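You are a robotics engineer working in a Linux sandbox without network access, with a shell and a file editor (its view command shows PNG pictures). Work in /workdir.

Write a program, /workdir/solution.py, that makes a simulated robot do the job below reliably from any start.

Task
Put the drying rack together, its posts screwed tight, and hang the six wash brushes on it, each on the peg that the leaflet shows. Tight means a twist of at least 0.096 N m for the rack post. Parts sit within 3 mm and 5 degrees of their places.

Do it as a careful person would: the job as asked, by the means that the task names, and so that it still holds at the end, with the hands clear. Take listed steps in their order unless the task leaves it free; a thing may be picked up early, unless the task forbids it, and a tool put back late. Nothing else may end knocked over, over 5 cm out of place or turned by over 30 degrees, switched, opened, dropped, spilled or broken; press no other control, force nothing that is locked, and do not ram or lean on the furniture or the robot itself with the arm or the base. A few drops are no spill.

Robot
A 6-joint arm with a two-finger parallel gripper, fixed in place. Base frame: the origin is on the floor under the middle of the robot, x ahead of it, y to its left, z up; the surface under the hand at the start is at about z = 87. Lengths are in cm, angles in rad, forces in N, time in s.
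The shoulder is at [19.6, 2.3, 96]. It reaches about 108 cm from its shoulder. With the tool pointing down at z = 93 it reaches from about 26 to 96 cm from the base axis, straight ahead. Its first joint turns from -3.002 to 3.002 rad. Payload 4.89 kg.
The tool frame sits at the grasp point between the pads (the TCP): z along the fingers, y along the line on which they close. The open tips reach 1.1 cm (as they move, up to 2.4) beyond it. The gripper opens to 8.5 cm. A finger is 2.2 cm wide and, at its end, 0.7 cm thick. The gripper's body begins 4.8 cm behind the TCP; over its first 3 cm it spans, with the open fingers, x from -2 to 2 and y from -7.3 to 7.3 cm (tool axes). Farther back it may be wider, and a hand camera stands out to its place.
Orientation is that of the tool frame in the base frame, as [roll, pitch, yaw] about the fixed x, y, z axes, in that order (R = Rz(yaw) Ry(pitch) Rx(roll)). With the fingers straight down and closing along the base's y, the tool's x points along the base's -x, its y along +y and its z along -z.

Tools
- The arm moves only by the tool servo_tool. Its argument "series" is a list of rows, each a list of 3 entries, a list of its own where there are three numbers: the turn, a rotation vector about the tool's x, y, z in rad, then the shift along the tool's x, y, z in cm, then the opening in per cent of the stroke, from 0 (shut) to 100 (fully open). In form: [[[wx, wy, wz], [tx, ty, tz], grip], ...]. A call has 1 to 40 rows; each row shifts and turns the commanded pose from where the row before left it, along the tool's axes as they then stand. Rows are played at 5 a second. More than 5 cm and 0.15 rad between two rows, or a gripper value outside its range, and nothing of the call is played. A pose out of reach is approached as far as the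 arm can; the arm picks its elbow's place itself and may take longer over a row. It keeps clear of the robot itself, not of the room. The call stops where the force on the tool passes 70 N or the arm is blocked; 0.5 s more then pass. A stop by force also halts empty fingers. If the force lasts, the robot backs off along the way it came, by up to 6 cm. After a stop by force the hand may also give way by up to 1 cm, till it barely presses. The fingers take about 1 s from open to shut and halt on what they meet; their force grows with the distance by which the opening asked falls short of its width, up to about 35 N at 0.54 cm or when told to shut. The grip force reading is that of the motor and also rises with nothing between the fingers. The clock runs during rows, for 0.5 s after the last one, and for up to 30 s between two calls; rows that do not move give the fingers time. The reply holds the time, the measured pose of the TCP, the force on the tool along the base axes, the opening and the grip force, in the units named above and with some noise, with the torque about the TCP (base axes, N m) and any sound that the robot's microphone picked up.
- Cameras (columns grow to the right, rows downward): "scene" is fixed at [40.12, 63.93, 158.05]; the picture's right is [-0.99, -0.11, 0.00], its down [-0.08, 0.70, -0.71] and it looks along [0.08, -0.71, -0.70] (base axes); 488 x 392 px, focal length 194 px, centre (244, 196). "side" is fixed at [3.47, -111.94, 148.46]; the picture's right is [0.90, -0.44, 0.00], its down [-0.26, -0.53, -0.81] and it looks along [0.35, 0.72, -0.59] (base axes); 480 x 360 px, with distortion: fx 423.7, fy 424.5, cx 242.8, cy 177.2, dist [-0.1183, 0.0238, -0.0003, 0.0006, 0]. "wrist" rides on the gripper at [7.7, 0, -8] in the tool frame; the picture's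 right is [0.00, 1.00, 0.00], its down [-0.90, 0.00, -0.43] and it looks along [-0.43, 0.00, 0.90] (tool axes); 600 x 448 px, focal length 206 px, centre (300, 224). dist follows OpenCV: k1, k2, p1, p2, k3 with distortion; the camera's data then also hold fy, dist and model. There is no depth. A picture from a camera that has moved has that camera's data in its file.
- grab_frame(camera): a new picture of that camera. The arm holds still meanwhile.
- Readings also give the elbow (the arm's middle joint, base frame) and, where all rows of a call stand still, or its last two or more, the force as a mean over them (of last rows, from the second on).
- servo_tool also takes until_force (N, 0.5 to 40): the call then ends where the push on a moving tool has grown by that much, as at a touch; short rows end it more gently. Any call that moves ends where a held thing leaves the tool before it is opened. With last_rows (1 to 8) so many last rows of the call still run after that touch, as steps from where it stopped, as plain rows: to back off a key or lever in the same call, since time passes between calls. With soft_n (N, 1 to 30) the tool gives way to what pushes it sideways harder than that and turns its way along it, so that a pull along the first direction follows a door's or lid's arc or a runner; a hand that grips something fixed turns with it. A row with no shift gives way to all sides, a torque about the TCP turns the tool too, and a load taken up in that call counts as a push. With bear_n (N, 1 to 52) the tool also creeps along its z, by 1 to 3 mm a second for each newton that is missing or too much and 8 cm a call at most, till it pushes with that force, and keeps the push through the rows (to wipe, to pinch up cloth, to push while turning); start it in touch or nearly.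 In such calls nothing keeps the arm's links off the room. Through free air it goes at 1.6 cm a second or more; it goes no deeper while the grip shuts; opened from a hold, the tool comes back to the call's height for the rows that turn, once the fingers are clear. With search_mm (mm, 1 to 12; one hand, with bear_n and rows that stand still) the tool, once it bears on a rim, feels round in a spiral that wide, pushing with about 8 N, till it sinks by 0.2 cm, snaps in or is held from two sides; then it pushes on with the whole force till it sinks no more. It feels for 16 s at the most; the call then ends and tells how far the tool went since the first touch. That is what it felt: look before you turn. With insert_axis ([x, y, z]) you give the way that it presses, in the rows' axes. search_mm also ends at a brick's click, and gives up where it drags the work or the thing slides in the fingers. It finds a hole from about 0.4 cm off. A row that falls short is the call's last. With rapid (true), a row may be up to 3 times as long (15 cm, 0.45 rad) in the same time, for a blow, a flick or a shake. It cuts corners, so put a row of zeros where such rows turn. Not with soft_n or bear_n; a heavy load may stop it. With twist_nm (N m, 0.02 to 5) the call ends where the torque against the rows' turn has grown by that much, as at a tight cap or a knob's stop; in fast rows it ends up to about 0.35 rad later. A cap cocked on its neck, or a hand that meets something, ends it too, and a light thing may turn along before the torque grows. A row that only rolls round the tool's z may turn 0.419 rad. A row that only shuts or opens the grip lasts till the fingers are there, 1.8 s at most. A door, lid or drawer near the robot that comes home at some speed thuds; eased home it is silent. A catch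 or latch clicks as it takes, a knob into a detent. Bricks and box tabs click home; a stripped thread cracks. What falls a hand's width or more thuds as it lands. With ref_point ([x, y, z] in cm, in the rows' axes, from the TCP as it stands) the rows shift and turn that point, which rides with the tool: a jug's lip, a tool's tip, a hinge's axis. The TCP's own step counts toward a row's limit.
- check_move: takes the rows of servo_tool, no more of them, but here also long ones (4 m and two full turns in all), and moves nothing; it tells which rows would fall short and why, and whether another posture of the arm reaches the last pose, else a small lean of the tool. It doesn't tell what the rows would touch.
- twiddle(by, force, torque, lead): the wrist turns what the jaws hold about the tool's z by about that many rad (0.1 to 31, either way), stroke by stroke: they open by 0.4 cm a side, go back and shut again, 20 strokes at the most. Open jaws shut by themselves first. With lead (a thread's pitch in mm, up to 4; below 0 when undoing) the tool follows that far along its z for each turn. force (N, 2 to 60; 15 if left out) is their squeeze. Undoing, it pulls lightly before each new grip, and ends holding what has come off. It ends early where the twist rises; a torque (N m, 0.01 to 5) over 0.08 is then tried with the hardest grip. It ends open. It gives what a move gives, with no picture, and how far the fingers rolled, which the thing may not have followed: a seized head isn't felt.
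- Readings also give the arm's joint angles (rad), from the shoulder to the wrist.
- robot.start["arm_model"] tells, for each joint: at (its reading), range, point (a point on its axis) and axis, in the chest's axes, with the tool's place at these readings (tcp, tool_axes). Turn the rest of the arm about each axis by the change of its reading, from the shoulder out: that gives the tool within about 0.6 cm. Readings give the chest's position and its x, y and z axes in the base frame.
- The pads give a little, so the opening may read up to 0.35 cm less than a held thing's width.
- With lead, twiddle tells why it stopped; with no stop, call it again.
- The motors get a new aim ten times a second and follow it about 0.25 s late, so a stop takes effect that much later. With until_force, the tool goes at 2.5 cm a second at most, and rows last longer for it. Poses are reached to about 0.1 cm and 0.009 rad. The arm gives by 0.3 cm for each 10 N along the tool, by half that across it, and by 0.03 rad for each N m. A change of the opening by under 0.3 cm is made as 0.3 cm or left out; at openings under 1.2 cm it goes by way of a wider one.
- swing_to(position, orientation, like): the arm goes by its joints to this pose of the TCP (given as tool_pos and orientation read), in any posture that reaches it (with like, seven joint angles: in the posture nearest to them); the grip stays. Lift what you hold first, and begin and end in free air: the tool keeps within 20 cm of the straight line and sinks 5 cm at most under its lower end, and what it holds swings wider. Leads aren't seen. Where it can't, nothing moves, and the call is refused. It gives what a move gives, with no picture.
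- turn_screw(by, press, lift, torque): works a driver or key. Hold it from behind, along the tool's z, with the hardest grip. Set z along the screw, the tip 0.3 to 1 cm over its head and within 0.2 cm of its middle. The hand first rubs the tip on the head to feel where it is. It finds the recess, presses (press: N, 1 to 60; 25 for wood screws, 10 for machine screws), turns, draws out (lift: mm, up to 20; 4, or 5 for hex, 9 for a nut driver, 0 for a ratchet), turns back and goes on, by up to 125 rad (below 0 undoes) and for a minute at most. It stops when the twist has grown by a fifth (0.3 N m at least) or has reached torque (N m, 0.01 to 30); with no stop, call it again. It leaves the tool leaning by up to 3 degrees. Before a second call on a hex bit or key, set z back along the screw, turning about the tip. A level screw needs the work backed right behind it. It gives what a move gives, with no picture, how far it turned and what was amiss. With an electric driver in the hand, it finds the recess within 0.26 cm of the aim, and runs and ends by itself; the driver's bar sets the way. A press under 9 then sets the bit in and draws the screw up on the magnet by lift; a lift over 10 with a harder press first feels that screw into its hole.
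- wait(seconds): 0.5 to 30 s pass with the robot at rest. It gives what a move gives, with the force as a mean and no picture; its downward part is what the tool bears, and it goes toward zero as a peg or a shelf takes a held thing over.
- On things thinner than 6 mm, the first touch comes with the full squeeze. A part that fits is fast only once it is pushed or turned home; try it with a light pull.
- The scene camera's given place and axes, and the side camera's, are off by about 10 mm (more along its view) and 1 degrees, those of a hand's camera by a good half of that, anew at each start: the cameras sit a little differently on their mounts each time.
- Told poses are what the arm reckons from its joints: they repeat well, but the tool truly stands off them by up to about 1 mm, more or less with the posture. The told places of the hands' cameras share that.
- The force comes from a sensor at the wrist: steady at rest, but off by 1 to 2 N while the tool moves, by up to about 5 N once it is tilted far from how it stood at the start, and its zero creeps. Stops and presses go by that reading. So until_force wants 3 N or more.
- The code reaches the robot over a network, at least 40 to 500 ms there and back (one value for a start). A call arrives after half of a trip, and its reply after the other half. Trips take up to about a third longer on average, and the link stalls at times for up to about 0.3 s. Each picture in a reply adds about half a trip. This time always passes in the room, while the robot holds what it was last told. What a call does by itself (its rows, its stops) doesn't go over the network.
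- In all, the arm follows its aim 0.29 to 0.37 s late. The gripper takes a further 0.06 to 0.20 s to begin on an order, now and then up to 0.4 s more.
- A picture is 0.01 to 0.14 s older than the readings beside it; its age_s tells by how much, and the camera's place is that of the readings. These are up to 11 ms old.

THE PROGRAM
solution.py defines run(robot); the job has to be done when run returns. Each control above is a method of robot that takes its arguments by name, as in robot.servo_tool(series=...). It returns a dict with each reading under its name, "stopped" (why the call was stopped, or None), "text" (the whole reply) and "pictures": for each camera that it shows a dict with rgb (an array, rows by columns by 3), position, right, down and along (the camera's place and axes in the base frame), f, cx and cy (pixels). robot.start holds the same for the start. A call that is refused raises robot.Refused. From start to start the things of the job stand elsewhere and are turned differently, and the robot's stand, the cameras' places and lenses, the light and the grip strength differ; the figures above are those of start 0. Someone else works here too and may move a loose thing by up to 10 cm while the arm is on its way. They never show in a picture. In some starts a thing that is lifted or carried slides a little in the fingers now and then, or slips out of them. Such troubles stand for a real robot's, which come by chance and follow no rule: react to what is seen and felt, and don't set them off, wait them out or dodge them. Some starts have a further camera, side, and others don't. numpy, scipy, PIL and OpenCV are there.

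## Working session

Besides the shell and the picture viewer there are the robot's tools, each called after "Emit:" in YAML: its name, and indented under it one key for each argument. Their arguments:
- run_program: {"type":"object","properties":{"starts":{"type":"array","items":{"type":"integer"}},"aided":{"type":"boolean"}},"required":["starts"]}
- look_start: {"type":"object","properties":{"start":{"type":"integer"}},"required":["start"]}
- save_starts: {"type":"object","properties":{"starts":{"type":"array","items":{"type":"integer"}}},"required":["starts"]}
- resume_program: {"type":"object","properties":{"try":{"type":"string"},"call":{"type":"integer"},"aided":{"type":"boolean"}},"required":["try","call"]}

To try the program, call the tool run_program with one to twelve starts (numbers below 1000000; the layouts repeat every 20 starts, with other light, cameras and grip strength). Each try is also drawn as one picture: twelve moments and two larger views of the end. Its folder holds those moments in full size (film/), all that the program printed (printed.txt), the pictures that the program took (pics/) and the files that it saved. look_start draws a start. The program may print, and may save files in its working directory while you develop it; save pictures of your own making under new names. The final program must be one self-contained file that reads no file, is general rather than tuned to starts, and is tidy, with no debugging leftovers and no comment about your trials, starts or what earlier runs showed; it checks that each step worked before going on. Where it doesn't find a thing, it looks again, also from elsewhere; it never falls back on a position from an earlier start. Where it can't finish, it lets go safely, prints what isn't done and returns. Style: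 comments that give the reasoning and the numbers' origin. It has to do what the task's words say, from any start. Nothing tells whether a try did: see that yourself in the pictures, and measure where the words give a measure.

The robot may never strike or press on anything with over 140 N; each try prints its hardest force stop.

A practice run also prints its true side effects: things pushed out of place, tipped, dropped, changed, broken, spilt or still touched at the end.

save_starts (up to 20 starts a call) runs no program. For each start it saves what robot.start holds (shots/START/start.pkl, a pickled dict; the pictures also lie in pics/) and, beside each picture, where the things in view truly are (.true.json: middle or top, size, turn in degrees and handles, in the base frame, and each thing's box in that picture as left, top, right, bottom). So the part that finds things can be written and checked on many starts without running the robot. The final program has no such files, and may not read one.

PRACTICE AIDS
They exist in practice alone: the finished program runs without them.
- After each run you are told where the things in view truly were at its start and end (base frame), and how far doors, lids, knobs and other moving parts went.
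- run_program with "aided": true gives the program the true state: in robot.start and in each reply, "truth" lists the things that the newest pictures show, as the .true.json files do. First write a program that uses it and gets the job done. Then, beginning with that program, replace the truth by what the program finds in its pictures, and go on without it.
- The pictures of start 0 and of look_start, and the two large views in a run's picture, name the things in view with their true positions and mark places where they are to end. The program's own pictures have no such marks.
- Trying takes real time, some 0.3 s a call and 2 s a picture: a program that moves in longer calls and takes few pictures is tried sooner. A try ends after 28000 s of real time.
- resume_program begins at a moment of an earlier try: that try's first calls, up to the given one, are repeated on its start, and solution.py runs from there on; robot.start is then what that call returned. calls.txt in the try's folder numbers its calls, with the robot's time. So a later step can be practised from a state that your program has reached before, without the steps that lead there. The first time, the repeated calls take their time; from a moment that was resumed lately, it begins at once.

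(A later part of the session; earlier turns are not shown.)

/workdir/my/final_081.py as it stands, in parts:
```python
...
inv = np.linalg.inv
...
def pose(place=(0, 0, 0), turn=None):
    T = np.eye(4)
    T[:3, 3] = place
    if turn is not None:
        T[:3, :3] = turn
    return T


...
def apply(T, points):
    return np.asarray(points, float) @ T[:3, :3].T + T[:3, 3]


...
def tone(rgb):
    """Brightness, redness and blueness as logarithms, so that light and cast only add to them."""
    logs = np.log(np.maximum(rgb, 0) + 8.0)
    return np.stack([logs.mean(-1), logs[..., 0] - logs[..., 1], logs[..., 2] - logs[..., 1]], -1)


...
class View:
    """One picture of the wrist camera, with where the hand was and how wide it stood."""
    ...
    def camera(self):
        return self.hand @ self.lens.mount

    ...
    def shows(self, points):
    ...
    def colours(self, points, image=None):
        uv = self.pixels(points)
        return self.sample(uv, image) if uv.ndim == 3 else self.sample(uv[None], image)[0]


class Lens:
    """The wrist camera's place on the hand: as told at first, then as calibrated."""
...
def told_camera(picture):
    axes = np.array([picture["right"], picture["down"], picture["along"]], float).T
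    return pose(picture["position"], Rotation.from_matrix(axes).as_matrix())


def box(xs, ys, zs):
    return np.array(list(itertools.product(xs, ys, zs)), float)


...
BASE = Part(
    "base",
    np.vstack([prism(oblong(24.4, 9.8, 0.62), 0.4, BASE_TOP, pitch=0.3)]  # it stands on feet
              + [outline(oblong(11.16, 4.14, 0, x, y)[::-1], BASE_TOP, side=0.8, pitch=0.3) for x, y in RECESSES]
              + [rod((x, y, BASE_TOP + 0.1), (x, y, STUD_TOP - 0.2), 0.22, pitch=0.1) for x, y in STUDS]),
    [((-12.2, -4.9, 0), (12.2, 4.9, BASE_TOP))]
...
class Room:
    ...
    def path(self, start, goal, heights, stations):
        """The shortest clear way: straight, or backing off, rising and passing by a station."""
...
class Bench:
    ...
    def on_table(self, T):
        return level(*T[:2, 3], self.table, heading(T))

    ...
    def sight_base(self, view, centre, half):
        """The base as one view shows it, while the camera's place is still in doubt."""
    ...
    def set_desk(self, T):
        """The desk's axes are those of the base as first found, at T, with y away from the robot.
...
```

```bash
cd /workdir && nproc && cat > tools/t141.py <<'EOF'
"""For each start number: the tone of the table round the base (by geometry) against view.wood, in the first sweep view."""
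import sys,json,glob,pickle,importlib,cv2,numpy as np,os
from multiprocessing import Pool
sys.path.insert(0,'/workdir/my')
import final_081 as S
cv2.setNumThreads(1)
np.set_printoptions(precision=2,suppress=True,linewidth=200)
MOUNT=S.pose((7.7,0,-8),S.Rotation.from_matrix(np.array([[0,1,0],[-0.9,0,-0.43],[-0.43,0,0.9]]).T).as_matrix())
def load(f):
    j=json.load(open(f[:-4]+'.json')); j['rgb']=cv2.imread(f)[...,::-1].copy(); return j
class R:
    start=pickle.load(open(sorted(glob.glob('/workdir/shots/*/start.pkl'))[0],'rb'))
def one(run):
    for f in sorted(glob.glob(run+'/pics/*_wrist.png'))[1:5]:
        p=load(f); cam=S.told_camera(p); lens=S.Lens(MOUNT)
        view=S.View(p,cam@S.inv(MOUNT),8.5,lens)
        b=S.Bench(R); b.lens=lens
        eye,along=view.camera[:3,3],view.camera[:3,2]
        found=b.sight_base(view,eye+along*(b.table-eye[2])/along[2],45)
        if found.T is None or found.score<0.65: continue
        b.set_desk(b.on_table(found.T))
        pts=S.apply(b.desk,S.box(np.linspace(-40,20,61),np.linspace(-24,4,29),(0,)))
        pts=pts[view.shows(pts)]
        table=np.median(S.tone(view.colours(pts)),0)
        paint=np.median(S.tone(view.colours(S.apply(found.T,S.BASE.paint))),0)
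        return run,f,found.T,found.score,found.likeness,view.wood,table,paint
if __name__=='__main__':
    runs={}
    for r in sorted(glob.glob('/workdir/runs/*_start*')):
        n=int(r.split('start')[1].split('_')[0]) if r.split('start')[1].split('_')[0].isdigit() else None
        if n is not None and len(glob.glob(r+'/pics/*_wrist.png'))>20 and os.path.exists(r+'/pics/000_wrist.png') and int(r.split('/')[-1][:3])>=30: runs.setdefault(n,r)
    print(len(runs))
    with Pool(os.cpu_count()) as P: out=[o for o in P.map(one,list(runs.values())) if o]
    pickle.dump(out,open('/workdir/my/tones.pkl','wb'))
    for o in sorted(out,key=lambda o:o[6][1]):
        print(o[0].split('/')[-1].ljust(14),o[1][-13:-10],'score %.2f like %.2f'%(o[3],o[4]),'wood',o[5],'table',o[6],'err',o[5]-o[6],'tint',o[7]-o[6])
EOF
OMP_NUM_THREADS=1 timeout 560 python3 tools/t141.py
```

```text
2
137
066_start387   008 score 0.80 like 0.81 wood [ 4.89  0.18 -0.29] table [ 5.4   0.04 -0.27] err [-0.52  0.14 -0.02] tint [-0.56 -0.01  0.15]
057_start359   004 score 0.83 like 0.77 wood [ 4.71  0.18 -0.29] table [ 5.36  0.07 -0.27] err [-0.64  0.11 -0.02] tint [-0.66 -0.03  0.16]
069_start458   002 score 0.84 like 0.96 wood [ 5.15  0.11 -0.26] table [ 5.17  0.09 -0.23] err [-0.02  0.03 -0.03] tint [-0.7  -0.16  0.19]
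061_start373   002 score 0.86 like 0.96 wood [ 4.92  0.14 -0.31] table [ 4.95  0.09 -0.24] err [-0.03  0.04 -0.07] tint [-0.44 -0.13  0.15]
041_start337   008 score 0.90 like 0.97 wood [ 5.18  0.19 -0.32] table [ 5.28  0.1  -0.28] err [-0.1   0.09 -0.04] tint [-0.54 -0.07  0.16]
057_start361   002 score 0.87 like 0.88 wood [ 4.86  0.13 -0.29] table [ 4.9   0.1  -0.26] err [-0.05  0.03 -0.03] tint [-0.69 -0.18  0.19]
056_start353   002 score 0.88 like 0.93 wood [ 4.99  0.12 -0.26] table [ 4.98  0.1  -0.23] err [ 0.01  0.01 -0.03] tint [-0.69 -0.18  0.2 ]
081_start465   003 score 0.82 like 0.97 wood [ 5.13  0.15 -0.29] table [ 5.15  0.11 -0.26] err [-0.01  0.03 -0.03] tint [-0.65 -0.13  0.18]
067_start440   004 score 0.91 like 0.98 wood [ 4.98  0.18 -0.31] table [ 5.24  0.11 -0.26] err [-0.26  0.06 -0.05] tint [-0.58 -0.1   0.15]
040_start318   002 score 0.92 like 0.96 wood [ 4.95  0.13 -0.24] table [ 5.01  0.12 -0.21] err [-0.06  0.02 -0.03] tint [-0.68 -0.18  0.2 ]
039_start312   004 score 0.81 like 0.90 wood [ 5.12  0.15 -0.3 ] table [ 5.09  0.14 -0.28] err [ 0.03  0.01 -0.02] tint [-0.7  -0.17  0.21]
069_start463   002 score 0.87 like 0.95 wood [ 5.01  0.15 -0.32] table [ 5.04  0.14 -0.3 ] err [-0.03  0.01 -0.02] tint [-0.6  -0.18  0.21]
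061_start376   006 score 0.78 like 0.96 wood [ 4.91  0.17 -0.31] table [ 4.97  0.14 -0.27] err [-0.06  0.03 -0.04] tint [-0.56 -0.14  0.18]
082_start484   002 score 0.79 like 0.94 wood [ 4.77  0.17 -0.29] table [ 4.62  0.15 -0.24] err [ 0.15  0.02 -0.05] tint [-0.21 -0.13  0.12]
067_start448   003 score 0.88 like 0.96 wood [ 5.06  0.17 -0.29] table [ 5.14  0.15 -0.25] err [-0.08  0.02 -0.04] tint [-0.64 -0.17  0.19]
042_start326   002 score 0.85 like 0.95 wood [ 5.15  0.16 -0.3 ] table [ 5.17  0.15 -0.29] err [-0.02  0.01 -0.02] tint [-0.7  -0.18  0.2 ]
069_start460   002 score 0.83 like 0.75 wood [ 5.06  0.13 -0.23] table [ 5.11  0.15 -0.22] err [-0.05 -0.02 -0.01] tint [-0.47 -0.11  0.12]
065_start405   004 score 0.73 like 0.94 wood [ 4.99  0.17 -0.31] table [ 5.08  0.15 -0.28] err [-0.1   0.02 -0.03] tint [-0.59 -0.15  0.19]
065_start396   002 score 0.82 like 0.96 wood [ 5.01  0.17 -0.32] table [ 5.21  0.15 -0.3 ] err [-0.19  0.02 -0.02] tint [-0.58 -0.13  0.17]
056_start354   002 score 0.71 like 0.70 wood [ 5.06  0.17 -0.32] table [ 5.15  0.16 -0.29] err [-0.09  0.01 -0.03] tint [-0.6  -0.16  0.18]
069_start455   002 score 0.87 like 0.97 wood [ 5.15  0.18 -0.31] table [ 5.25  0.16 -0.29] err [-0.1   0.02 -0.02] tint [-0.68 -0.16  0.2 ]
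040_start315   002 score 0.82 like 0.97 wood [ 5.1   0.18 -0.3 ] table [ 5.24  0.16 -0.29] err [-0.14  0.01 -0.02] tint [-0.63 -0.14  0.17]
041_start325   003 score 0.88 like 0.98 wood [ 5.22  0.18 -0.31] table [ 5.23  0.16 -0.3 ] err [-0.01  0.01 -0.02] tint [-0.65 -0.16  0.19]
041_start336   002 score 0.75 like 0.89 wood [ 5.05  0.18 -0.3 ] table [ 5.23  0.16 -0.31] err [-0.19  0.02  0.  ] tint [-0.57 -0.11  0.17]
061_start365   002 score 0.79 like 0.97 wood [ 5.08  0.18 -0.32] table [ 5.19  0.16 -0.29] err [-0.11  0.01 -0.03] tint [-0.51 -0.15  0.19]
061_start374   002 score 0.78 like 0.94 wood [ 4.89  0.19 -0.26] table [ 5.    0.17 -0.21] err [-0.1   0.03 -0.04] tint [-0.6  -0.17  0.19]
069_start457   002 score 0.92 like 0.97 wood [ 5.14  0.17 -0.3 ] table [ 5.05  0.17 -0.29] err [ 0.08  0.01 -0.02] tint [-0.57 -0.18  0.2 ]
056_start355   002 score 0.82 like 0.95 wood [ 4.89  0.19 -0.31] table [ 5.04  0.17 -0.28] err [-0.15  0.02 -0.04] tint [-0.65 -0.17  0.19]
057_start360   004 score 0.84 like 0.95 wood [ 5.15  0.2  -0.31] table [ 5.24  0.17 -0.31] err [-0.09  0.03 -0.  ] tint [-0.64 -0.11  0.19]
042_start320   002 score 0.93 like 0.94 wood [ 4.81  0.19 -0.32] table [ 4.91  0.17 -0.28] err [-0.1   0.02 -0.04] tint [-0.61 -0.17  0.2 ]
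082_start480   002 score 0.85 like 0.98 wood [ 4.86  0.19 -0.33] table [ 4.9   0.17 -0.3 ] err [-0.04  0.02 -0.03] tint [-0.58 -0.17  0.19]
065_start391   002 score 0.89 like 0.96 wood [ 5.11  0.17 -0.27] table [ 5.    0.17 -0.27] err [ 0.11 -0.   -0.  ] tint [-0.58 -0.18  0.2 ]
061_start369   002 score 0.92 like 0.98 wood [ 5.14  0.18 -0.3 ] table [ 5.06  0.18 -0.29] err [ 0.08  0.01 -0.01] tint [-0.6  -0.17  0.2 ]
056_start350   002 score 0.87 like 0.98 wood [ 5.13  0.18 -0.31] table [ 5.11  0.18 -0.3 ] err [ 0.02  0.   -0.01] tint [-0.57 -0.17  0.2 ]
042_start322   002 score 0.80 like 0.91 wood [ 4.97  0.19 -0.29] table [ 4.99  0.18 -0.26] err [-0.02  0.01 -0.02] tint [-0.6  -0.18  0.21]
065_start439   002 score 0.82 like 0.97 wood [ 5.08  0.19 -0.31] table [ 5.2   0.18 -0.31] err [-0.12  0.01  0.  ] tint [-0.69 -0.15  0.19]
053_start343   004 score 0.87 like 0.88 wood [ 5.08  0.18 -0.29] table [ 5.18  0.18 -0.31] err [-0.11  0.01  0.02] tint [-0.64 -0.12  0.18]
069_start452   002 score 0.87 like 0.95 wood [ 5.04  0.18 -0.33] table [ 4.96  0.18 -0.32] err [ 0.08  0.   -0.01] tint [-0.63 -0.18  0.22]
057_start357   002 score 0.84 like 0.98 wood [ 4.97  0.17 -0.34] table [ 4.83  0.18 -0.33] err [ 0.14 -0.01 -0.01] tint [-0.47 -0.18  0.23]
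053_start344   002 score 0.80 like 0.97 wood [ 5.02  0.21 -0.3 ] table [ 5.17  0.18 -0.27] err [-0.15  0.03 -0.03] tint [-0.65 -0.15  0.18]
082_start481   002 score 0.90 like 0.95 wood [ 5.08  0.21 -0.31] table [ 5.17  0.18 -0.28] err [-0.09  0.02 -0.03] tint [-0.69 -0.15  0.19]
067_start449   002 score 0.90 like 0.97 wood [ 4.97  0.19 -0.33] table [ 4.91  0.18 -0.32] err [ 0.05  0.   -0.01] tint [-0.57 -0.18  0.22]
081_start473   008 score 0.89 like 0.97 wood [ 4.97  0.19 -0.33] table [ 4.99  0.18 -0.31] err [-0.02  0.   -0.01] tint [-0.52 -0.16  0.18]
067_start446   002 score 0.81 like 0.96 wood [ 4.88  0.2  -0.31] table [ 4.9   0.18 -0.28] err [-0.03  0.01 -0.02] tint [-0.6  -0.18  0.21]
061_start368   002 score 0.80 like 0.49 wood [ 4.99  0.11 -0.23] table [ 4.96  0.18 -0.28] err [ 0.03 -0.07  0.05] tint [-0.41 -0.14  0.16]
049_start333   002 score 0.91 like 0.94 wood [ 5.01  0.2  -0.35] table [ 5.02  0.18 -0.34] err [-0.01  0.01 -0.02] tint [-0.69 -0.17  0.22]
063_start403   002 score 0.87 like 0.94 wood [ 4.83  0.2  -0.33] table [ 4.88  0.18 -0.3 ] err [-0.05  0.01 -0.02] tint [-0.59 -0.17  0.21]
042_start323   004 score 0.87 like 0.98 wood [ 5.14  0.2  -0.29] table [ 5.11  0.18 -0.27] err [ 0.03  0.01 -0.01] tint [-0.61 -0.16  0.2 ]
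049_start335   002 score 0.88 like 0.96 wood [ 5.02  0.2  -0.35] table [ 5.04  0.19 -0.33] err [-0.02  0.01 -0.02] tint [-0.65 -0.17  0.21]
057_start364   008 score 0.89 like 0.84 wood [ 5.03  0.16 -0.27] table [ 5.18  0.19 -0.28] err [-0.14 -0.02  0.01] tint [-0.59 -0.13  0.16]
049_start334   002 score 0.85 like 0.97 wood [ 5.01  0.2  -0.3 ] table [ 5.03  0.19 -0.28] err [-0.02  0.01 -0.02] tint [-0.63 -0.17  0.2 ]
056_start347   002 score 0.83 like 0.96 wood [ 4.99  0.2  -0.31] table [ 5.08  0.19 -0.28] err [-0.08  0.01 -0.03] tint [-0.63 -0.16  0.2 ]
067_start447   004 score 0.82 like 0.89 wood [ 5.06  0.19 -0.32] table [ 5.12  0.19 -0.34] err [-0.06  0.    0.03] tint [-0.6  -0.14  0.18]
081_start469   002 score 0.94 like 0.94 wood [ 5.    0.19 -0.31] table [ 4.93  0.19 -0.31] err [ 0.07  0.   -0.  ] tint [-0.64 -0.19  0.23]
082_start486   002 score 0.83 like 0.93 wood [ 4.98  0.2  -0.3 ] table [ 4.97  0.19 -0.29] err [ 0.02  0.01 -0.01] tint [-0.74 -0.18  0.22]
040_start316   003 score 0.71 like 0.94 wood [ 5.04  0.19 -0.31] table [ 5.1   0.19 -0.32] err [-0.06 -0.    0.01] tint [-0.62 -0.15  0.19]
056_start352   002 score 0.84 like 0.96 wood [ 5.03  0.2  -0.31] table [ 5.    0.19 -0.3 ] err [ 0.03  0.01 -0.01] tint [-0.63 -0.18  0.21]
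056_start356   002 score 0.72 like 0.95 wood [ 4.93  0.2  -0.34] table [ 5.01  0.19 -0.32] err [-0.08  0.01 -0.02] tint [-0.62 -0.17  0.2 ]
067_start444   002 score 0.79 like 0.96 wood [ 4.96  0.2  -0.32] table [ 5.07  0.19 -0.3 ] err [-0.11  0.01 -0.02] tint [-0.66 -0.17  0.2 ]
082_start479   004 score 0.75 like 0.94 wood [ 5.    0.2  -0.33] table [ 4.96  0.19 -0.32] err [ 0.04  0.   -0.01] tint [-0.7  -0.18  0.21]
063_start381   003 score 0.77 like 0.95 wood [ 5.    0.21 -0.3 ] table [ 5.09  0.19 -0.27] err [-0.09  0.02 -0.03] tint [-0.63 -0.14  0.18]
061_start370   002 score 0.88 like 0.95 wood [ 4.99  0.18 -0.31] table [ 4.99  0.19 -0.32] err [ 0.   -0.01  0.01] tint [-0.6  -0.16  0.2 ]
081_start467   003 score 0.82 like 0.95 wood [ 4.88  0.2  -0.32] table [ 4.99  0.19 -0.3 ] err [-0.11  0.01 -0.02] tint [-0.63 -0.18  0.21]
057_start363   002 score 0.85 like 0.96 wood [ 4.94  0.2  -0.33] table [ 4.95  0.2  -0.31] err [-0.01  0.01 -0.01] tint [-0.63 -0.16  0.21]
057_start358   004 score 0.80 like 0.91 wood [ 4.87  0.2  -0.32] table [ 4.83  0.2  -0.31] err [ 0.04  0.01 -0.01] tint [-0.71 -0.18  0.21]
061_start375   002 score 0.82 like 0.97 wood [ 5.08  0.21 -0.31] table [ 5.24  0.2  -0.3 ] err [-0.16  0.01 -0.01] tint [-0.66 -0.15  0.19]
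063_start379   004 score 0.76 like 0.89 wood [ 5.04  0.21 -0.28] table [ 5.22  0.2  -0.3 ] err [-0.18  0.02  0.02] tint [-0.68 -0.12  0.18]
063_start378   002 score 0.76 like 0.54 wood [ 4.9   0.13 -0.24] table [ 4.74  0.2  -0.26] err [ 0.16 -0.07  0.02] tint [-0.34 -0.14  0.13]
067_start442   004 score 0.84 like 0.96 wood [ 5.08  0.2  -0.33] table [ 5.05  0.2  -0.31] err [ 0.02  0.01 -0.01] tint [-0.64 -0.15  0.19]
061_start367   002 score 0.82 like 0.96 wood [ 4.99  0.19 -0.29] table [ 5.1  0.2 -0.3] err [-0.11 -0.01  0.01] tint [-0.61 -0.17  0.2 ]
056_start346   005 score 0.86 like 0.97 wood [ 4.83  0.21 -0.32] table [ 4.89  0.2  -0.3 ] err [-0.05  0.01 -0.02] tint [-0.6  -0.17  0.21]
069_start454   002 score 0.69 like 0.55 wood [ 5.03  0.11 -0.23] table [ 4.89  0.2  -0.28] err [ 0.14 -0.1   0.05] tint [-0.34 -0.15  0.15]
069_start462   003 score 0.87 like 0.96 wood [ 5.01  0.21 -0.31] table [ 5.09  0.2  -0.3 ] err [-0.08  0.   -0.01] tint [-0.57 -0.16  0.2 ]
067_start441   008 score 0.87 like 0.97 wood [ 5.05  0.22 -0.28] table [ 5.18  0.2  -0.25] err [-0.13  0.01 -0.03] tint [-0.57 -0.15  0.18]
056_start348   008 score 0.86 like 0.95 wood [ 4.94  0.2  -0.28] table [ 4.99  0.21 -0.28] err [-0.05 -0.01 -0.  ] tint [-0.51 -0.15  0.18]
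061_start366   002 score 0.70 like 0.95 wood [ 4.83  0.21 -0.35] table [ 4.81  0.21 -0.34] err [ 0.02  0.   -0.01] tint [-0.68 -0.18  0.22]
053_start342   002 score 0.68 like 0.35 wood [ 5.01  0.11 -0.24] table [ 5.    0.21 -0.32] err [ 0.01 -0.1   0.07] tint [-0.47 -0.15  0.16]
041_start329   002 score 0.91 like 0.98 wood [ 4.99  0.2  -0.3 ] table [ 4.96  0.21 -0.3 ] err [ 0.03 -0.    0.  ] tint [-0.61 -0.18  0.21]
067_start450   002 score 0.87 like 0.83 wood [ 4.91  0.15 -0.28] table [ 5.    0.21 -0.32] err [-0.09 -0.06  0.04] tint [-0.59 -0.16  0.2 ]
082_start482   003 score 0.81 like 0.97 wood [ 5.06  0.21 -0.32] table [ 5.08  0.21 -0.33] err [-0.02 -0.    0.  ] tint [-0.66 -0.17  0.21]
053_start339   002 score 0.84 like 0.97 wood [ 4.93  0.21 -0.32] table [ 4.98  0.21 -0.32] err [-0.05 -0.   -0.  ] tint [-0.6  -0.16  0.2 ]
041_start321   002 score 0.88 like 0.94 wood [ 5.02  0.2  -0.27] table [ 5.12  0.21 -0.26] err [-0.1  -0.01 -0.  ] tint [-0.54 -0.16  0.17]
069_start456   002 score 0.69 like 0.47 wood [ 5.    0.11 -0.24] table [ 4.97  0.21 -0.31] err [ 0.03 -0.09  0.07] tint [-0.53 -0.15  0.18]
039_start309   002 score 0.88 like 0.96 wood [ 4.72  0.19 -0.34] table [ 4.64  0.21 -0.36] err [ 0.08 -0.02  0.02] tint [-0.57 -0.18  0.21]
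042_start324   002 score 0.92 like 0.97 wood [ 5.12  0.22 -0.31] table [ 5.16  0.21 -0.29] err [-0.04  0.01 -0.02] tint [-0.72 -0.17  0.2 ]
081_start468   002 score 0.87 like 0.98 wood [ 5.04  0.22 -0.31] table [ 5.07  0.21 -0.29] err [-0.03  0.01 -0.02] tint [-0.67 -0.16  0.2 ]
081_start475   002 score 0.85 like 0.94 wood [ 4.88  0.21 -0.31] table [ 4.86  0.21 -0.31] err [ 0.01  0.   -0.01] tint [-0.7  -0.18  0.21]
082_start476   005 score 0.81 like 0.91 wood [ 4.97  0.19 -0.3 ] table [ 5.03  0.21 -0.32] err [-0.06 -0.02  0.02] tint [-0.58 -0.16  0.19]
040_start314   002 score 0.73 like 0.83 wood [ 4.87  0.2  -0.26] table [ 4.94  0.21 -0.28] err [-0.08 -0.02  0.02] tint [-0.59 -0.17  0.2 ]
069_start453   002 score 0.85 like 0.93 wood [ 5.08  0.21 -0.33] table [ 5.05  0.21 -0.33] err [ 0.03 -0.    0.  ] tint [-0.71 -0.18  0.21]
040_start317   002 score 0.76 like 0.92 wood [ 4.96  0.21 -0.31] table [ 4.9   0.21 -0.31] err [ 0.06 -0.    0.  ] tint [-0.58 -0.17  0.21]
082_start478   002 score 0.87 like 0.94 wood [ 4.93  0.22 -0.29] table [ 4.91  0.22 -0.28] err [ 0.02  0.01 -0.01] tint [-0.7  -0.17  0.22]
039_start308   002 score 0.77 like 0.96 wood [ 4.88  0.21 -0.31] table [ 4.86  0.22 -0.32] err [ 0.02 -0.01  0.01] tint [-0.62 -0.17  0.2 ]
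082_start485   002 score 0.80 like 0.95 wood [ 4.87  0.22 -0.32] table [ 4.95  0.22 -0.32] err [-0.07  0.   -0.01] tint [-0.53 -0.16  0.2 ]
049_start330   002 score 0.84 like 0.93 wood [ 5.08  0.21 -0.33] table [ 5.02  0.22 -0.34] err [ 0.06 -0.01  0.01] tint [-0.68 -0.17  0.22]
063_start383   002 score 0.72 like 0.66 wood [ 5.02  0.14 -0.23] table [ 5.03  0.22 -0.28] err [-0.02 -0.07  0.05] tint [-0.51 -0.16  0.19]
053_start340   002 score 0.85 like 0.94 wood [ 4.97  0.2  -0.31] table [ 5.03  0.22 -0.33] err [-0.07 -0.01  0.02] tint [-0.57 -0.16  0.2 ]
065_start419   002 score 0.66 like 0.79 wood [ 4.77  0.22 -0.27] table [ 4.69  0.22 -0.26] err [ 0.08  0.   -0.02] tint [-0.36 -0.17  0.18]
040_start319   002 score 0.86 like 0.96 wood [ 4.94  0.22 -0.31] table [ 5.01  0.22 -0.31] err [-0.08 -0.   -0.  ] tint [-0.57 -0.16  0.2 ]
082_start487   004 score 0.88 like 0.94 wood [ 4.98  0.24 -0.3 ] table [ 5.18  0.22 -0.3 ] err [-0.2   0.02 -0.  ] tint [-0.61 -0.13  0.18]
063_start382   004 score 0.77 like 0.95 wood [ 5.06  0.21 -0.31] table [ 5.04  0.22 -0.31] err [ 0.02 -0.01  0.  ] tint [-0.65 -0.16  0.2 ]
069_start459   002 score 0.76 like 0.80 wood [ 4.81  0.17 -0.26] table [ 4.8   0.22 -0.32] err [ 0.01 -0.05  0.06] tint [-0.45 -0.17  0.19]
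063_start384   002 score 0.89 like 0.94 wood [ 4.98  0.23 -0.3 ] table [ 4.97  0.22 -0.29] err [ 0.02  0.   -0.01] tint [-0.71 -0.18  0.22]
065_start385   002 score 0.85 like 0.97 wood [ 4.93  0.22 -0.3 ] table [ 5.12  0.22 -0.31] err [-0.18 -0.    0.  ] tint [-0.6  -0.16  0.2 ]
081_start472   002 score 0.89 like 0.93 wood [ 4.76  0.21 -0.32] table [ 4.69  0.22 -0.34] err [ 0.07 -0.02  0.02] tint [-0.63 -0.18  0.22]
039_start313   002 score 0.88 like 0.95 wood [ 4.95  0.22 -0.33] table [ 4.89  0.23 -0.34] err [ 0.06 -0.    0.01] tint [-0.68 -0.18  0.22]
081_start474   004 score 0.82 like 0.93 wood [ 5.01  0.22 -0.32] table [ 5.08  0.23 -0.33] err [-0.07 -0.01  0.01] tint [-0.61 -0.15  0.19]
049_start331   002 score 0.84 like 0.89 wood [ 5.07  0.2  -0.3 ] table [ 5.02  0.23 -0.35] err [ 0.05 -0.03  0.04] tint [-0.78 -0.19  0.23]
069_start461   002 score 0.91 like 0.72 wood [ 4.89  0.15 -0.27] table [ 4.89  0.23 -0.33] err [-0.   -0.07  0.06] tint [-0.55 -0.17  0.19]
056_start349   002 score 0.89 like 0.93 wood [ 4.88  0.22 -0.32] table [ 4.8   0.23 -0.33] err [ 0.08 -0.01  0.01] tint [-0.66 -0.19  0.23]
067_start451   002 score 0.87 like 0.92 wood [ 5.06  0.22 -0.32] table [ 5.03  0.23 -0.33] err [ 0.03 -0.01  0.01] tint [-0.74 -0.18  0.22]
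081_start466   002 score 0.84 like 0.87 wood [ 5.12  0.21 -0.32] table [ 5.11  0.23 -0.36] err [ 0.02 -0.02  0.05] tint [-0.75 -0.17  0.21]
065_start390   002 score 0.89 like 0.64 wood [ 4.94  0.14 -0.28] table [ 4.88  0.23 -0.36] err [ 0.07 -0.09  0.09] tint [-0.65 -0.17  0.21]
061_start371   002 score 0.76 like 0.89 wood [ 4.77  0.22 -0.33] table [ 4.67  0.23 -0.34] err [ 0.09 -0.01  0.02] tint [-0.63 -0.19  0.22]
067_start445   002 score 0.84 like 0.97 wood [ 4.95  0.23 -0.33] table [ 4.92  0.23 -0.33] err [ 0.03 -0.01  0.01] tint [-0.64 -0.17  0.21]
081_start464   002 score 0.91 like 0.96 wood [ 4.97  0.23 -0.33] table [ 4.95  0.23 -0.33] err [ 0.02 -0.    0.  ] tint [-0.69 -0.17  0.2 ]
042_start328   004 score 0.74 like 0.91 wood [ 5.19  0.23 -0.3 ] table [ 5.19  0.23 -0.3 ] err [-0.   -0.01  0.  ] tint [-0.77 -0.15  0.2 ]
063_start377   002 score 0.87 like 0.71 wood [ 4.73  0.15 -0.25] table [ 4.77  0.24 -0.32] err [-0.04 -0.09  0.07] tint [-0.46 -0.17  0.2 ]
041_start332   002 score 0.88 like 0.95 wood [ 4.81  0.21 -0.29] table [ 4.77  0.24 -0.33] err [ 0.04 -0.02  0.04] tint [-0.61 -0.18  0.22]
063_start399   002 score 0.74 like 0.92 wood [ 5.13  0.23 -0.32] table [ 5.08  0.24 -0.33] err [ 0.05 -0.01  0.01] tint [-0.64 -0.17  0.2 ]
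053_start341   002 score 0.94 like 0.86 wood [ 5.07  0.21 -0.32] table [ 5.1   0.24 -0.35] err [-0.03 -0.03  0.03] tint [-0.64 -0.15  0.19]
063_start380   003 score 0.86 like 0.81 wood [ 5.11  0.18 -0.32] table [ 5.05  0.24 -0.38] err [ 0.06 -0.06  0.06] tint [-0.71 -0.17  0.22]
042_start327   004 score 0.85 like 0.97 wood [ 5.07  0.24 -0.31] table [ 5.05  0.24 -0.31] err [ 0.02 -0.   -0.  ] tint [-0.64 -0.16  0.2 ]
081_start470   002 score 0.88 like 0.60 wood [ 4.92  0.14 -0.27] table [ 4.93  0.24 -0.35] err [-0.01 -0.1   0.08] tint [-0.58 -0.17  0.2 ]
081_start471   002 score 0.85 like 0.85 wood [ 5.02  0.2  -0.3 ] table [ 4.94  0.24 -0.36] err [ 0.07 -0.04  0.06] tint [-0.74 -0.19  0.24]
066_start411   002 score 0.89 like 0.80 wood [ 5.15  0.19 -0.3 ] table [ 5.06  0.24 -0.35] err [ 0.09 -0.05  0.04] tint [-0.64 -0.17  0.21]
065_start416   002 score 0.79 like 0.96 wood [ 4.96  0.24 -0.32] table [ 5.01  0.24 -0.31] err [-0.05  0.   -0.01] tint [-0.61 -0.17  0.21]
049_start338   002 score 0.85 like 0.71 wood [ 5.04  0.17 -0.25] table [ 5.12  0.24 -0.3 ] err [-0.08 -0.07  0.05] tint [-0.59 -0.15  0.18]
039_start311   005 score 0.89 like 0.92 wood [ 4.87  0.23 -0.32] table [ 4.77  0.25 -0.34] err [ 0.1  -0.02  0.02] tint [-0.66 -0.19  0.23]
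057_start362   008 score 0.70 like 0.53 wood [ 5.02  0.15 -0.24] table [ 5.02  0.25 -0.32] err [ 0.   -0.09  0.08] tint [-0.56 -0.16  0.19]
061_start372   002 score 0.83 like 0.82 wood [ 4.86  0.2  -0.28] table [ 4.82  0.25 -0.33] err [ 0.04 -0.05  0.05] tint [-0.56 -0.18  0.21]
056_start345   002 score 0.76 like 0.66 wood [ 4.96  0.17 -0.28] table [ 4.93  0.26 -0.35] err [ 0.03 -0.09  0.07] tint [-0.52 -0.16  0.2 ]
039_start310   002 score 0.85 like 0.91 wood [ 4.91  0.23 -0.32] table [ 4.82  0.26 -0.36] err [ 0.09 -0.03  0.04] tint [-0.68 -0.18  0.23]
056_start351   002 score 0.89 like 0.90 wood [ 4.82  0.23 -0.32] table [ 4.73  0.26 -0.36] err [ 0.09 -0.03  0.04] tint [-0.66 -0.19  0.23]
067_start443   002 score 0.90 like 0.87 wood [ 5.1   0.23 -0.31] table [ 5.17  0.26 -0.36] err [-0.07 -0.03  0.05] tint [-0.63 -0.16  0.21]
082_start477   002 score 0.84 like 0.92 wood [ 5.09  0.25 -0.33] table [ 4.99  0.26 -0.35] err [ 0.1  -0.02  0.02] tint [-0.6  -0.17  0.21]
082_start483   004 score 0.85 like 0.26 wood [ 5.21  0.29 -0.31] table [ 5.08  0.4  -0.45] err [ 0.12 -0.11  0.14] tint [-0.62 -0.11  0.2 ]
```

```bash
cd /workdir && sed -n '330,700p' src/g_job.py; grep -n "wood" solution.py
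```

```text
        self.settle(thing, self.base.T @ seat)  # there it would hide some of the base
        self.regard_host(self.base, views)
        found = self.measure(thing, self.base.T @ seat, views, doubt)
        thing.T, thing.lost = found.T, not found.good
        if not self.seated(thing, seat):
            thing.lost = True
            raise Trouble("the %s is not seen in its place" % thing.part.name)

    # The base.

    def shortfall(self, T):
        """By how much the farther stud of a base at T is out of reach for a hand that points down
        and brings the post."""
        chain = self.arm.chain
        far = max(norm(apply(T, (*stud, 0))[:2] - chain.foot[:2]) for stud in STUDS)
        return far - chain.radius(self.table + STUD_TOP + 1.0 + POST.grips[0].T[2, 3])

    def workable(self, T):
        """Whether, with the base at T, the hand would get at the dishes and the rail, and then,
        with the rack built, at the brushes."""
        def grips(thing):
            return self.free_grips(thing, thing.T, thing.part.grips)

        places = [thing.T for thing in self.things]
        self.settle(self.base, T)
        fine = all(thing.seat is not None or thing.lost or len(grips(thing)) > 3 for thing in (*self.dishes, self.rail))
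        for thing, seat in zip((*self.dishes, *self.posts, self.rail), (*DISH_SEATS, *POST_SEATS, RAIL_SEAT)):
            thing.T = T @ seat
        fine = fine and all(brush.lost or any(self.serving(brush, grips(brush), [[self.rail.T @ seat]]))
                            for brush, seat in zip(self.brushes, BRUSH_SEATS))
        for thing, place in zip(self.things, places):
            thing.T = place
        return fine

    def best_stand(self, sliding, space=2.2):
        """The nearest place for the base where it faces the front, leaves space for the fingers
        round the other things, and has its studs in reach. If it is to slide, the way must be free."""
        now, room = inv(self.desk) @ self.base.T, self.room(self.base, loaded=False)

        def gap(T):
            return room.distances(frame_points(BASE.blocks(self.desk @ T)[:1]))[3:].min()

        def cost(T):
            return (apart(T, now) + 10 * abs(np.sin(heading(T) - heading(now)))
                    + 20 * max(self.shortfall(self.desk @ T) + 0.6, 0) + 6 * max(space - gap(T), 0))

        # The leaflet may stand askew by a quarter: the more to a side, the more to the front.
        stands = [level(x, y, 0, yaw) for x in np.arange(-10, 11.0) for y in np.arange(-14, 0.1, 0.5)
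                  for yaw in np.arange(-6, 7) * 0.1 if y <= -0.25 * abs(x) - 12.2 * abs(yaw) - 0.4]
        least = min(0.7, gap(now)) - 0.1
        for T in sorted(stands, key=cost):
            between = [now @ nudge(step_between(now, T) * s) for s in np.linspace(0, 1, 8)[1:-1]] if sliding else []
            if gap(T) > 0.7 and all(gap(step) > least for step in between) and self.workable(self.desk @ T):
                return self.desk @ T
        return self.desk

    def turn_base(self):
        """The brushes can't be hung from the leaflet's side, so the recesses must face the front."""
        base = self.base
        self.know(base)
        if not self.held and base.T[2, 3] < self.table + 0.35 and base.T[:3, 1] @ self.desk[:3, 1] > 0.94:
            return
        goal = self.best_stand(False)
        if not self.held:
            self.take(base, [[raised(goal, CARRY), goal]])
        # It is turned in front of its place, clear of the leaflet, the way round that the wrist
        # allows. It can tip in the fingers, so it is looked at, and levelled, stage by stage.
        start, (x, y, _) = self.on_table(self.arm.T @ inv(self.hold)), apply(self.desk, (0, -7.5, 0))
        yaws = [heading(T @ inv(self.hold)) for T in self.arm.way(start @ self.hold, goal @ self.hold, swing=1.1)]
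        for T in [start, *(level(x, y, self.table, yaw) for yaw in [heading(start), *yaws]), goal]:
            for _ in range(2):
                self.arm.go(raised(T, CARRY) @ self.hold, stride=1.0, swing=0.08)
                self.regard_held(self.snap())
                if lean(base.T) < 0.04:
                    break
        self.arm.go(raised(goal, CARRY) @ self.hold, stride=1.0)
        self.arm.feel(raised(goal, -0.6) @ self.hold, 12.0)  # the base weighs 10 N
        self.leave_base()

    def draw_base(self):
        """Slide the base, with its dishes, nearer if a stud is out of reach."""
        base = self.base
        for _ in range(3):
            self.know(base)
            if self.shortfall(base.T) < 0.5 or any(post.tight for post in self.posts):
                return
            goal = self.best_stand(True)
            if self.shortfall(goal) > self.shortfall(base.T) - 0.5:
                return
            self.slide_base(goal)

    def slide_base(self, goal):
        self.take(self.base, [[goal]], FILLED_BASE_GRIPS)
        try:
            self.arm.feel(goal @ self.hold, 30.0, stride=0.5)
        finally:
            self.leave_base()

    def leave_base(self):
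        base = self.base
        self.let_go()
        self.settle(base, self.on_table(base.T))
        if not self.regard_host(base, self.look(base.middle, 20, (0, 0.8, -0.8))):
            base.lost = True
            raise Trouble("the base is not where it was put")

    # The parts, in the leaflet's order.

    def put_dish(self, k):
        dish, seat = self.dishes[k], DISH_SEATS[k]
        self.know(dish)
        if self.seated(dish, seat):
            return
        seats = sorted((seat, seat @ spin(Z, np.pi)), key=lambda T: -(self.base.T @ T)[:3, 0] @ dish.T[:3, 0])
        # Over its recess the dish hides that recess's ends, so the first look is from in front of it.
        self.lower(self.bring(dish, self.base, seats, [(0, -4.5, 2.0), (0, 0, 1.6)], 2.0), 0.3)
        self.let_go()
        self.confirm(dish, seat, [self.snap()])

    def put_post(self, k):
        post, seat = self.posts[k], POST_SEATS[k]
        self.know(post)
        if post.tight and self.seated(post, seat):
            return
        # If it has rolled between the base and the leaflet, it takes 5 cm to draw it out and grip it.
        x, y, z = apply(inv(self.base.T), post.middle)
        if abs(x) < 18 and 4 < y < 8 and z < BASE_TOP and not (self.held or self.free_grips(post, post.T, POST.grips)):
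            self.slide_base(self.best_stand(True, 5.0))
        # Before it is screwed, the post rests 0.45 cm over its seat; on top of the stud, 1.25 cm.
        if self.held or POST.astray(post.T, self.base.T @ raised(seat, 0.3)) > 1.2:
            seats = [seat @ spin(Z, turn - np.pi / 2) for turn in ROUND]
            # It is carried 5.7 cm over the table: should it slide by 2 cm, it still clears pins and studs.
            # And it goes at 4 cm a second: the slower it lands if it slips, the likelier it stays standing.
            self.lower(self.bring(post, self.base, seats, [(-1.5, 0, 3.7), (0, 0, 2.2)], 4.5, stride=0.8), 0.85)
            if lean(self.arm.T @ DOWN) > 0.04:
                self.let_go()
                raise Trouble("the post stands on its stud, and has to be taken from above")
        else:
            self.take(post, [], POST.grips[:len(ROUND)])
        self.screw(post, self.base.T @ seat)
        views = self.look(apply(post.T, (0, 0, 10)), 24, (0.5, -0.5, 0, 1.0, -1.0), -0.6)
        self.confirm(post, seat, views, (0.4, 0, 0, 0))

    def screw(self, post, stud):
        """Centre the hand over the stud, and turn the post that it holds there until it is tight."""
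        post.T, post.lost, self.held = stud, True, None
        self.arm.fingers(2.8)
        self.arm.go(level(*stud[:2, 3], self.arm.aim[2, 3], heading(self.arm.aim)) @ DOWN, stride=0.5)
        for _ in range(2):  # the thread has four turns of 1 mm, and a call rolls three
            self.arm.adopt(self.robot.twiddle(by=31, force=25, torque=TWIST, lead=1.0))
            post.tight = "torque asked" in self.arm.stopped
            if post.tight:
                break
        self.arm.fingers(3.6)
        self.arm.go(self.drawn_back(self.arm.aim, stud[2, 3] + POST_TOP + 3.8 - self.arm.aim[2, 3]), stride=1.0)
        if not post.tight:
            raise Trouble("the post does not come tight")

    def put_rail(self):
        rail, seat = self.rail, RAIL_SEAT
        self.know(rail)
        if self.seated(rail, seat):
            return
        self.bring(rail, self.base, [seat], [(0, -4.0, 2.8), (0, 0, 2.8)], 2.0, shift(0, -11, 2.5))
        self.lower(seat, 0.3)
        # The holes' play lets the brushes tip the rail by up to 5 degrees, unless it already bears
        # on the pins from behind. So draw it forward by that play, 0.13 cm, before letting go.
        here, forward = self.arm.T, pose(-0.15 * self.base.T[:3, 1])
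        self.arm.go(raised(here, 0.25), forward @ raised(here, 0.25), forward @ raised(here, 0.03), stride=0.1)
        self.let_go()
        self.confirm(rail, seat, [self.snap()])

    def hang_brush(self, k):
        brush, rail, seat = self.brushes[k], self.rail, BRUSH_SEATS[k]
        hung = raised(seat, -EYE_PLAY)
        self.know(brush)
        if brush.seat is not None:
            return
        if not self.held and apart(brush.T, rail.T @ hung) < 1.7:  # somewhere along its peg
            return self.square_brush(brush, hung, self.face_brush(brush, hung), 0.3)
        self.bring(brush, rail, [seat], [(0, -3.6, 0), (0, -2.5, 0)], 2.0, level(PEGS[k] / 2, -7.0, 3.0, np.pi / 2))
        start = self.arm.aim
        self.arm.feel(pose(-self.offset(rail, seat)[1] * rail.T[:3, 1]) @ start, 3.0, stride=0.2)
        if self.offset(rail, seat)[1] < -0.3:
            self.arm.go(start, stride=0.5)
            raise Trouble("the %s met the peg's knob" % brush.part.name)
        self.arm.go(raised(self.arm.aim, 0.07 - EYE_PLAY), stride=0.1)
        self.let_go()
        self.square_brush(brush, hung, self.grip, 0.2)

    def check_brush(self, k):
        """A brush that slips from the fingers can strike those that hang, so each gets a second look."""
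        self.brushes[k].seat = None
        self.hang_brush(k)

    def face_brush(self, brush, seat):
        """Bring the open hand before a brush on its peg, and return the grip that it is ready for."""
        place = self.rail.T @ seat
        grip = self.approach(place, self.serving(brush, brush.part.grips, [[place]]))
        if grip is None:
            raise Trouble("the hand can't get before the %s" % brush.part.name)
        return grip

    def regard_hung(self, brush, seat):
        """By how much a brush on its peg has slid to the front, and turned. As the peg fixes its
        height, a view from just before it tells these to 0.1 cm and 0.025 rad."""
        view = self.snap()
        self.settle(brush, self.rail.T @ seat)
        self.regard_host(self.rail, [view])
        place, doubts = self.rail.T @ seat, [(0.05, 0.06, 0.4, 0.1, 0.04, 0.02), (0.08, 0.08, 1.2, 0.3, 0.1, 0.04)]
        near, far = (self.measure(brush, place, [view], doubt, np.eye(4)) for doubt in doubts)
        found = far if far.score > near.score + 0.05 else near
        brush.T, brush.lost = found.T, not found.good
        if brush.lost:
            raise Trouble("the %s is not seen on its peg" % brush.part.name)
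        return apply(inv(place) @ found.T, (-3, 0, 0))[2], step_between(place, found.T)[3]

    def square_brush(self, brush, seat, grip, slack):
        """If the brush before the hand has slid or turned on its peg, take it again, which turns it
        square, and move it most of the way back: the measure has its error, too."""
        slid, turned = self.regard_hung(brush, seat)
        if lean(self.rail.T) > 0.04:  # about half of the task's 5 degrees
            self.level_rail()
            grip = self.face_brush(brush, seat)
            slid, turned = self.regard_hung(brush, seat)
        if abs(slid) > slack or abs(turned) > 0.07:
            here, there = (self.rail.T @ seat @ shift(z=share * slid) @ grip.T for share in (1.0, 0.2))
            self.arm.go(here, stride=0.7)
            self.shut_hand(brush, grip)
            self.arm.go(raised(here, 0.25), raised(there, 0.25), raised(there, 0.07), stride=0.1)
            self.let_go()
            slid, turned = self.regard_hung(brush, seat)
        if abs(slid) > 0.35 or abs(turned) > 0.09:
            raise Trouble("the %s does not hang square" % brush.part.name)
        brush.seat = RAIL_SEAT @ seat

    def level_rail(self):
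        """With each touch of a brush the rail creeps back on the posts, and tips. Its lower edge is
        then hindmost, so a nudge from behind, with the side of the fingers, rights it."""
        tips, back = tip_reach(self.arm.fingers(1.4)), self.base.T[:3, 1]
        for x, side, tilt in itertools.product((0, -3.8, 3.8), (-np.pi / 2, np.pi / 2), (0, 0.3, -0.3)):
            edge = self.base.T @ RAIL_SEAT @ shift(x, RAIL_HALF + 1.1, -0.4)  # a finger is 2.2 cm wide
            at = edge @ spin(Y, tilt) @ hand_turn(side) @ shift(z=-tips)
            behind = pose(1.5 * back) @ at
            way = self.room(self.rail).gap(at) > 0.5 and self.way_to(behind)
            if way:
                self.arm.go(*way)
                self.arm.feel(pose(-0.25 * back) @ at, 3.0, stride=0.1)
                self.arm.go(behind, stride=1.0)
                self.rail.T, self.rail.seat = self.base.T @ RAIL_SEAT, RAIL_SEAT
                return

    def inspect(self):
        """Look the rack over from two sides, with the hand well clear of it. What is not seen in
        its place is to be done again. The brushes hide the posts, but the rail vouches for those."""
        target = apply(self.base.T, (0, 0, 11))
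        front = self.from_front(target)
        views = [view for side in (0.45, -0.45)
                 for view in self.look(target, 27, front + side * np.array([1, 0.5, 1.6, 0]), -0.6)]
        self.regard_host(self.base, views)
        for thing in self.things:
            if thing.seat is not None and not (thing in self.posts and self.rail.seat is not None):
                fits = [self.measure(thing, thing.T, [view], (0.3, 0.2, 0.03, 0.03)) for view in views]
                there = [found.good and thing.part.astray(found.T, thing.T) < 0.8 for found in fits if found.count > 60]
                if there and not any(there):
                    thing.seat, thing.lost = None, True

    def attempt(self, name, step, *details):
        """Try a step until it works. Each try begins with what is known by then."""
        for count in range(10):
            try:
                if count:
                    self.recover()
                if count % 4 == 3:
                    self.empty_hand()  # to take the thing afresh, in another way
                step(*details)
                return True
            except (Trouble, self.robot.Refused, ValueError) as trouble:  # the last: a fit with nothing to go by
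                print("%s: %s" % (name, trouble))
                if isinstance(trouble, Missing):
                    break
        return False

    def assemble(self):
        """Go through the leaflet's steps. Only a brush can be left out without harm to the rest."""
        frame = [("turn the base", self.turn_base), ("left dish", self.put_dish, 0), ("right dish", self.put_dish, 1),
                 ("draw the base near", self.draw_base), ("right post", self.put_post, 1),
                 ("left post", self.put_post, 0), ("rail", self.put_rail)]
        brushes = [(part.name, self.hang_brush, k) for k, part in enumerate(BRUSHES)]
        for step in frame + brushes + [(name, self.check_brush, k) for name, _, k in brushes[::-1]]:
            if not self.attempt(*step):
                self.attempt("let go", self.empty_hand)
                if step in frame:
                    return

    def work(self):
        parts = [*self.dishes, *self.posts, self.rail, *self.brushes]
        if self.attempt("find the desk", self.find_desk) and self.attempt("survey", self.survey):
            for _ in range(3):
                self.assemble()
                self.attempt("inspect", self.inspect)
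                if all(thing.seat is not None for thing in parts):
                    break
        missing = [thing.part.name for thing in parts if thing.seat is None]
        print("Not in place: %s." % ", ".join(missing) if missing else "The rack is built, and the brushes hang on it.")


def run(robot):
    Job(robot).work()
320:        # Light wood is about 1.2 times as red, and 0.7 times as blue, as it is green.
321:        wooden = (tones[:, 0] > np.log(70)) & (np.abs(tones[:, 1:] - (0.25, -0.38)) < (0.17, 0.2)).all(1)
322:        self.wood = np.median(tones[wooden] if wooden.mean() > 0.02 else tones, axis=0)
714:        plan += shown[..., None] * np.dstack([field.real, field.imag, part.likeness(tone(rgb) - view.wood) - 1])
762:    fields = [(edge_field(view.rgb), POST.likeness(tone(view.rgb) - view.wood) - 1) for view in views]
1261:                 for one in part.likeness(tone(view.colours(paint)) - view.wood)[view.shows(paint)]]
```

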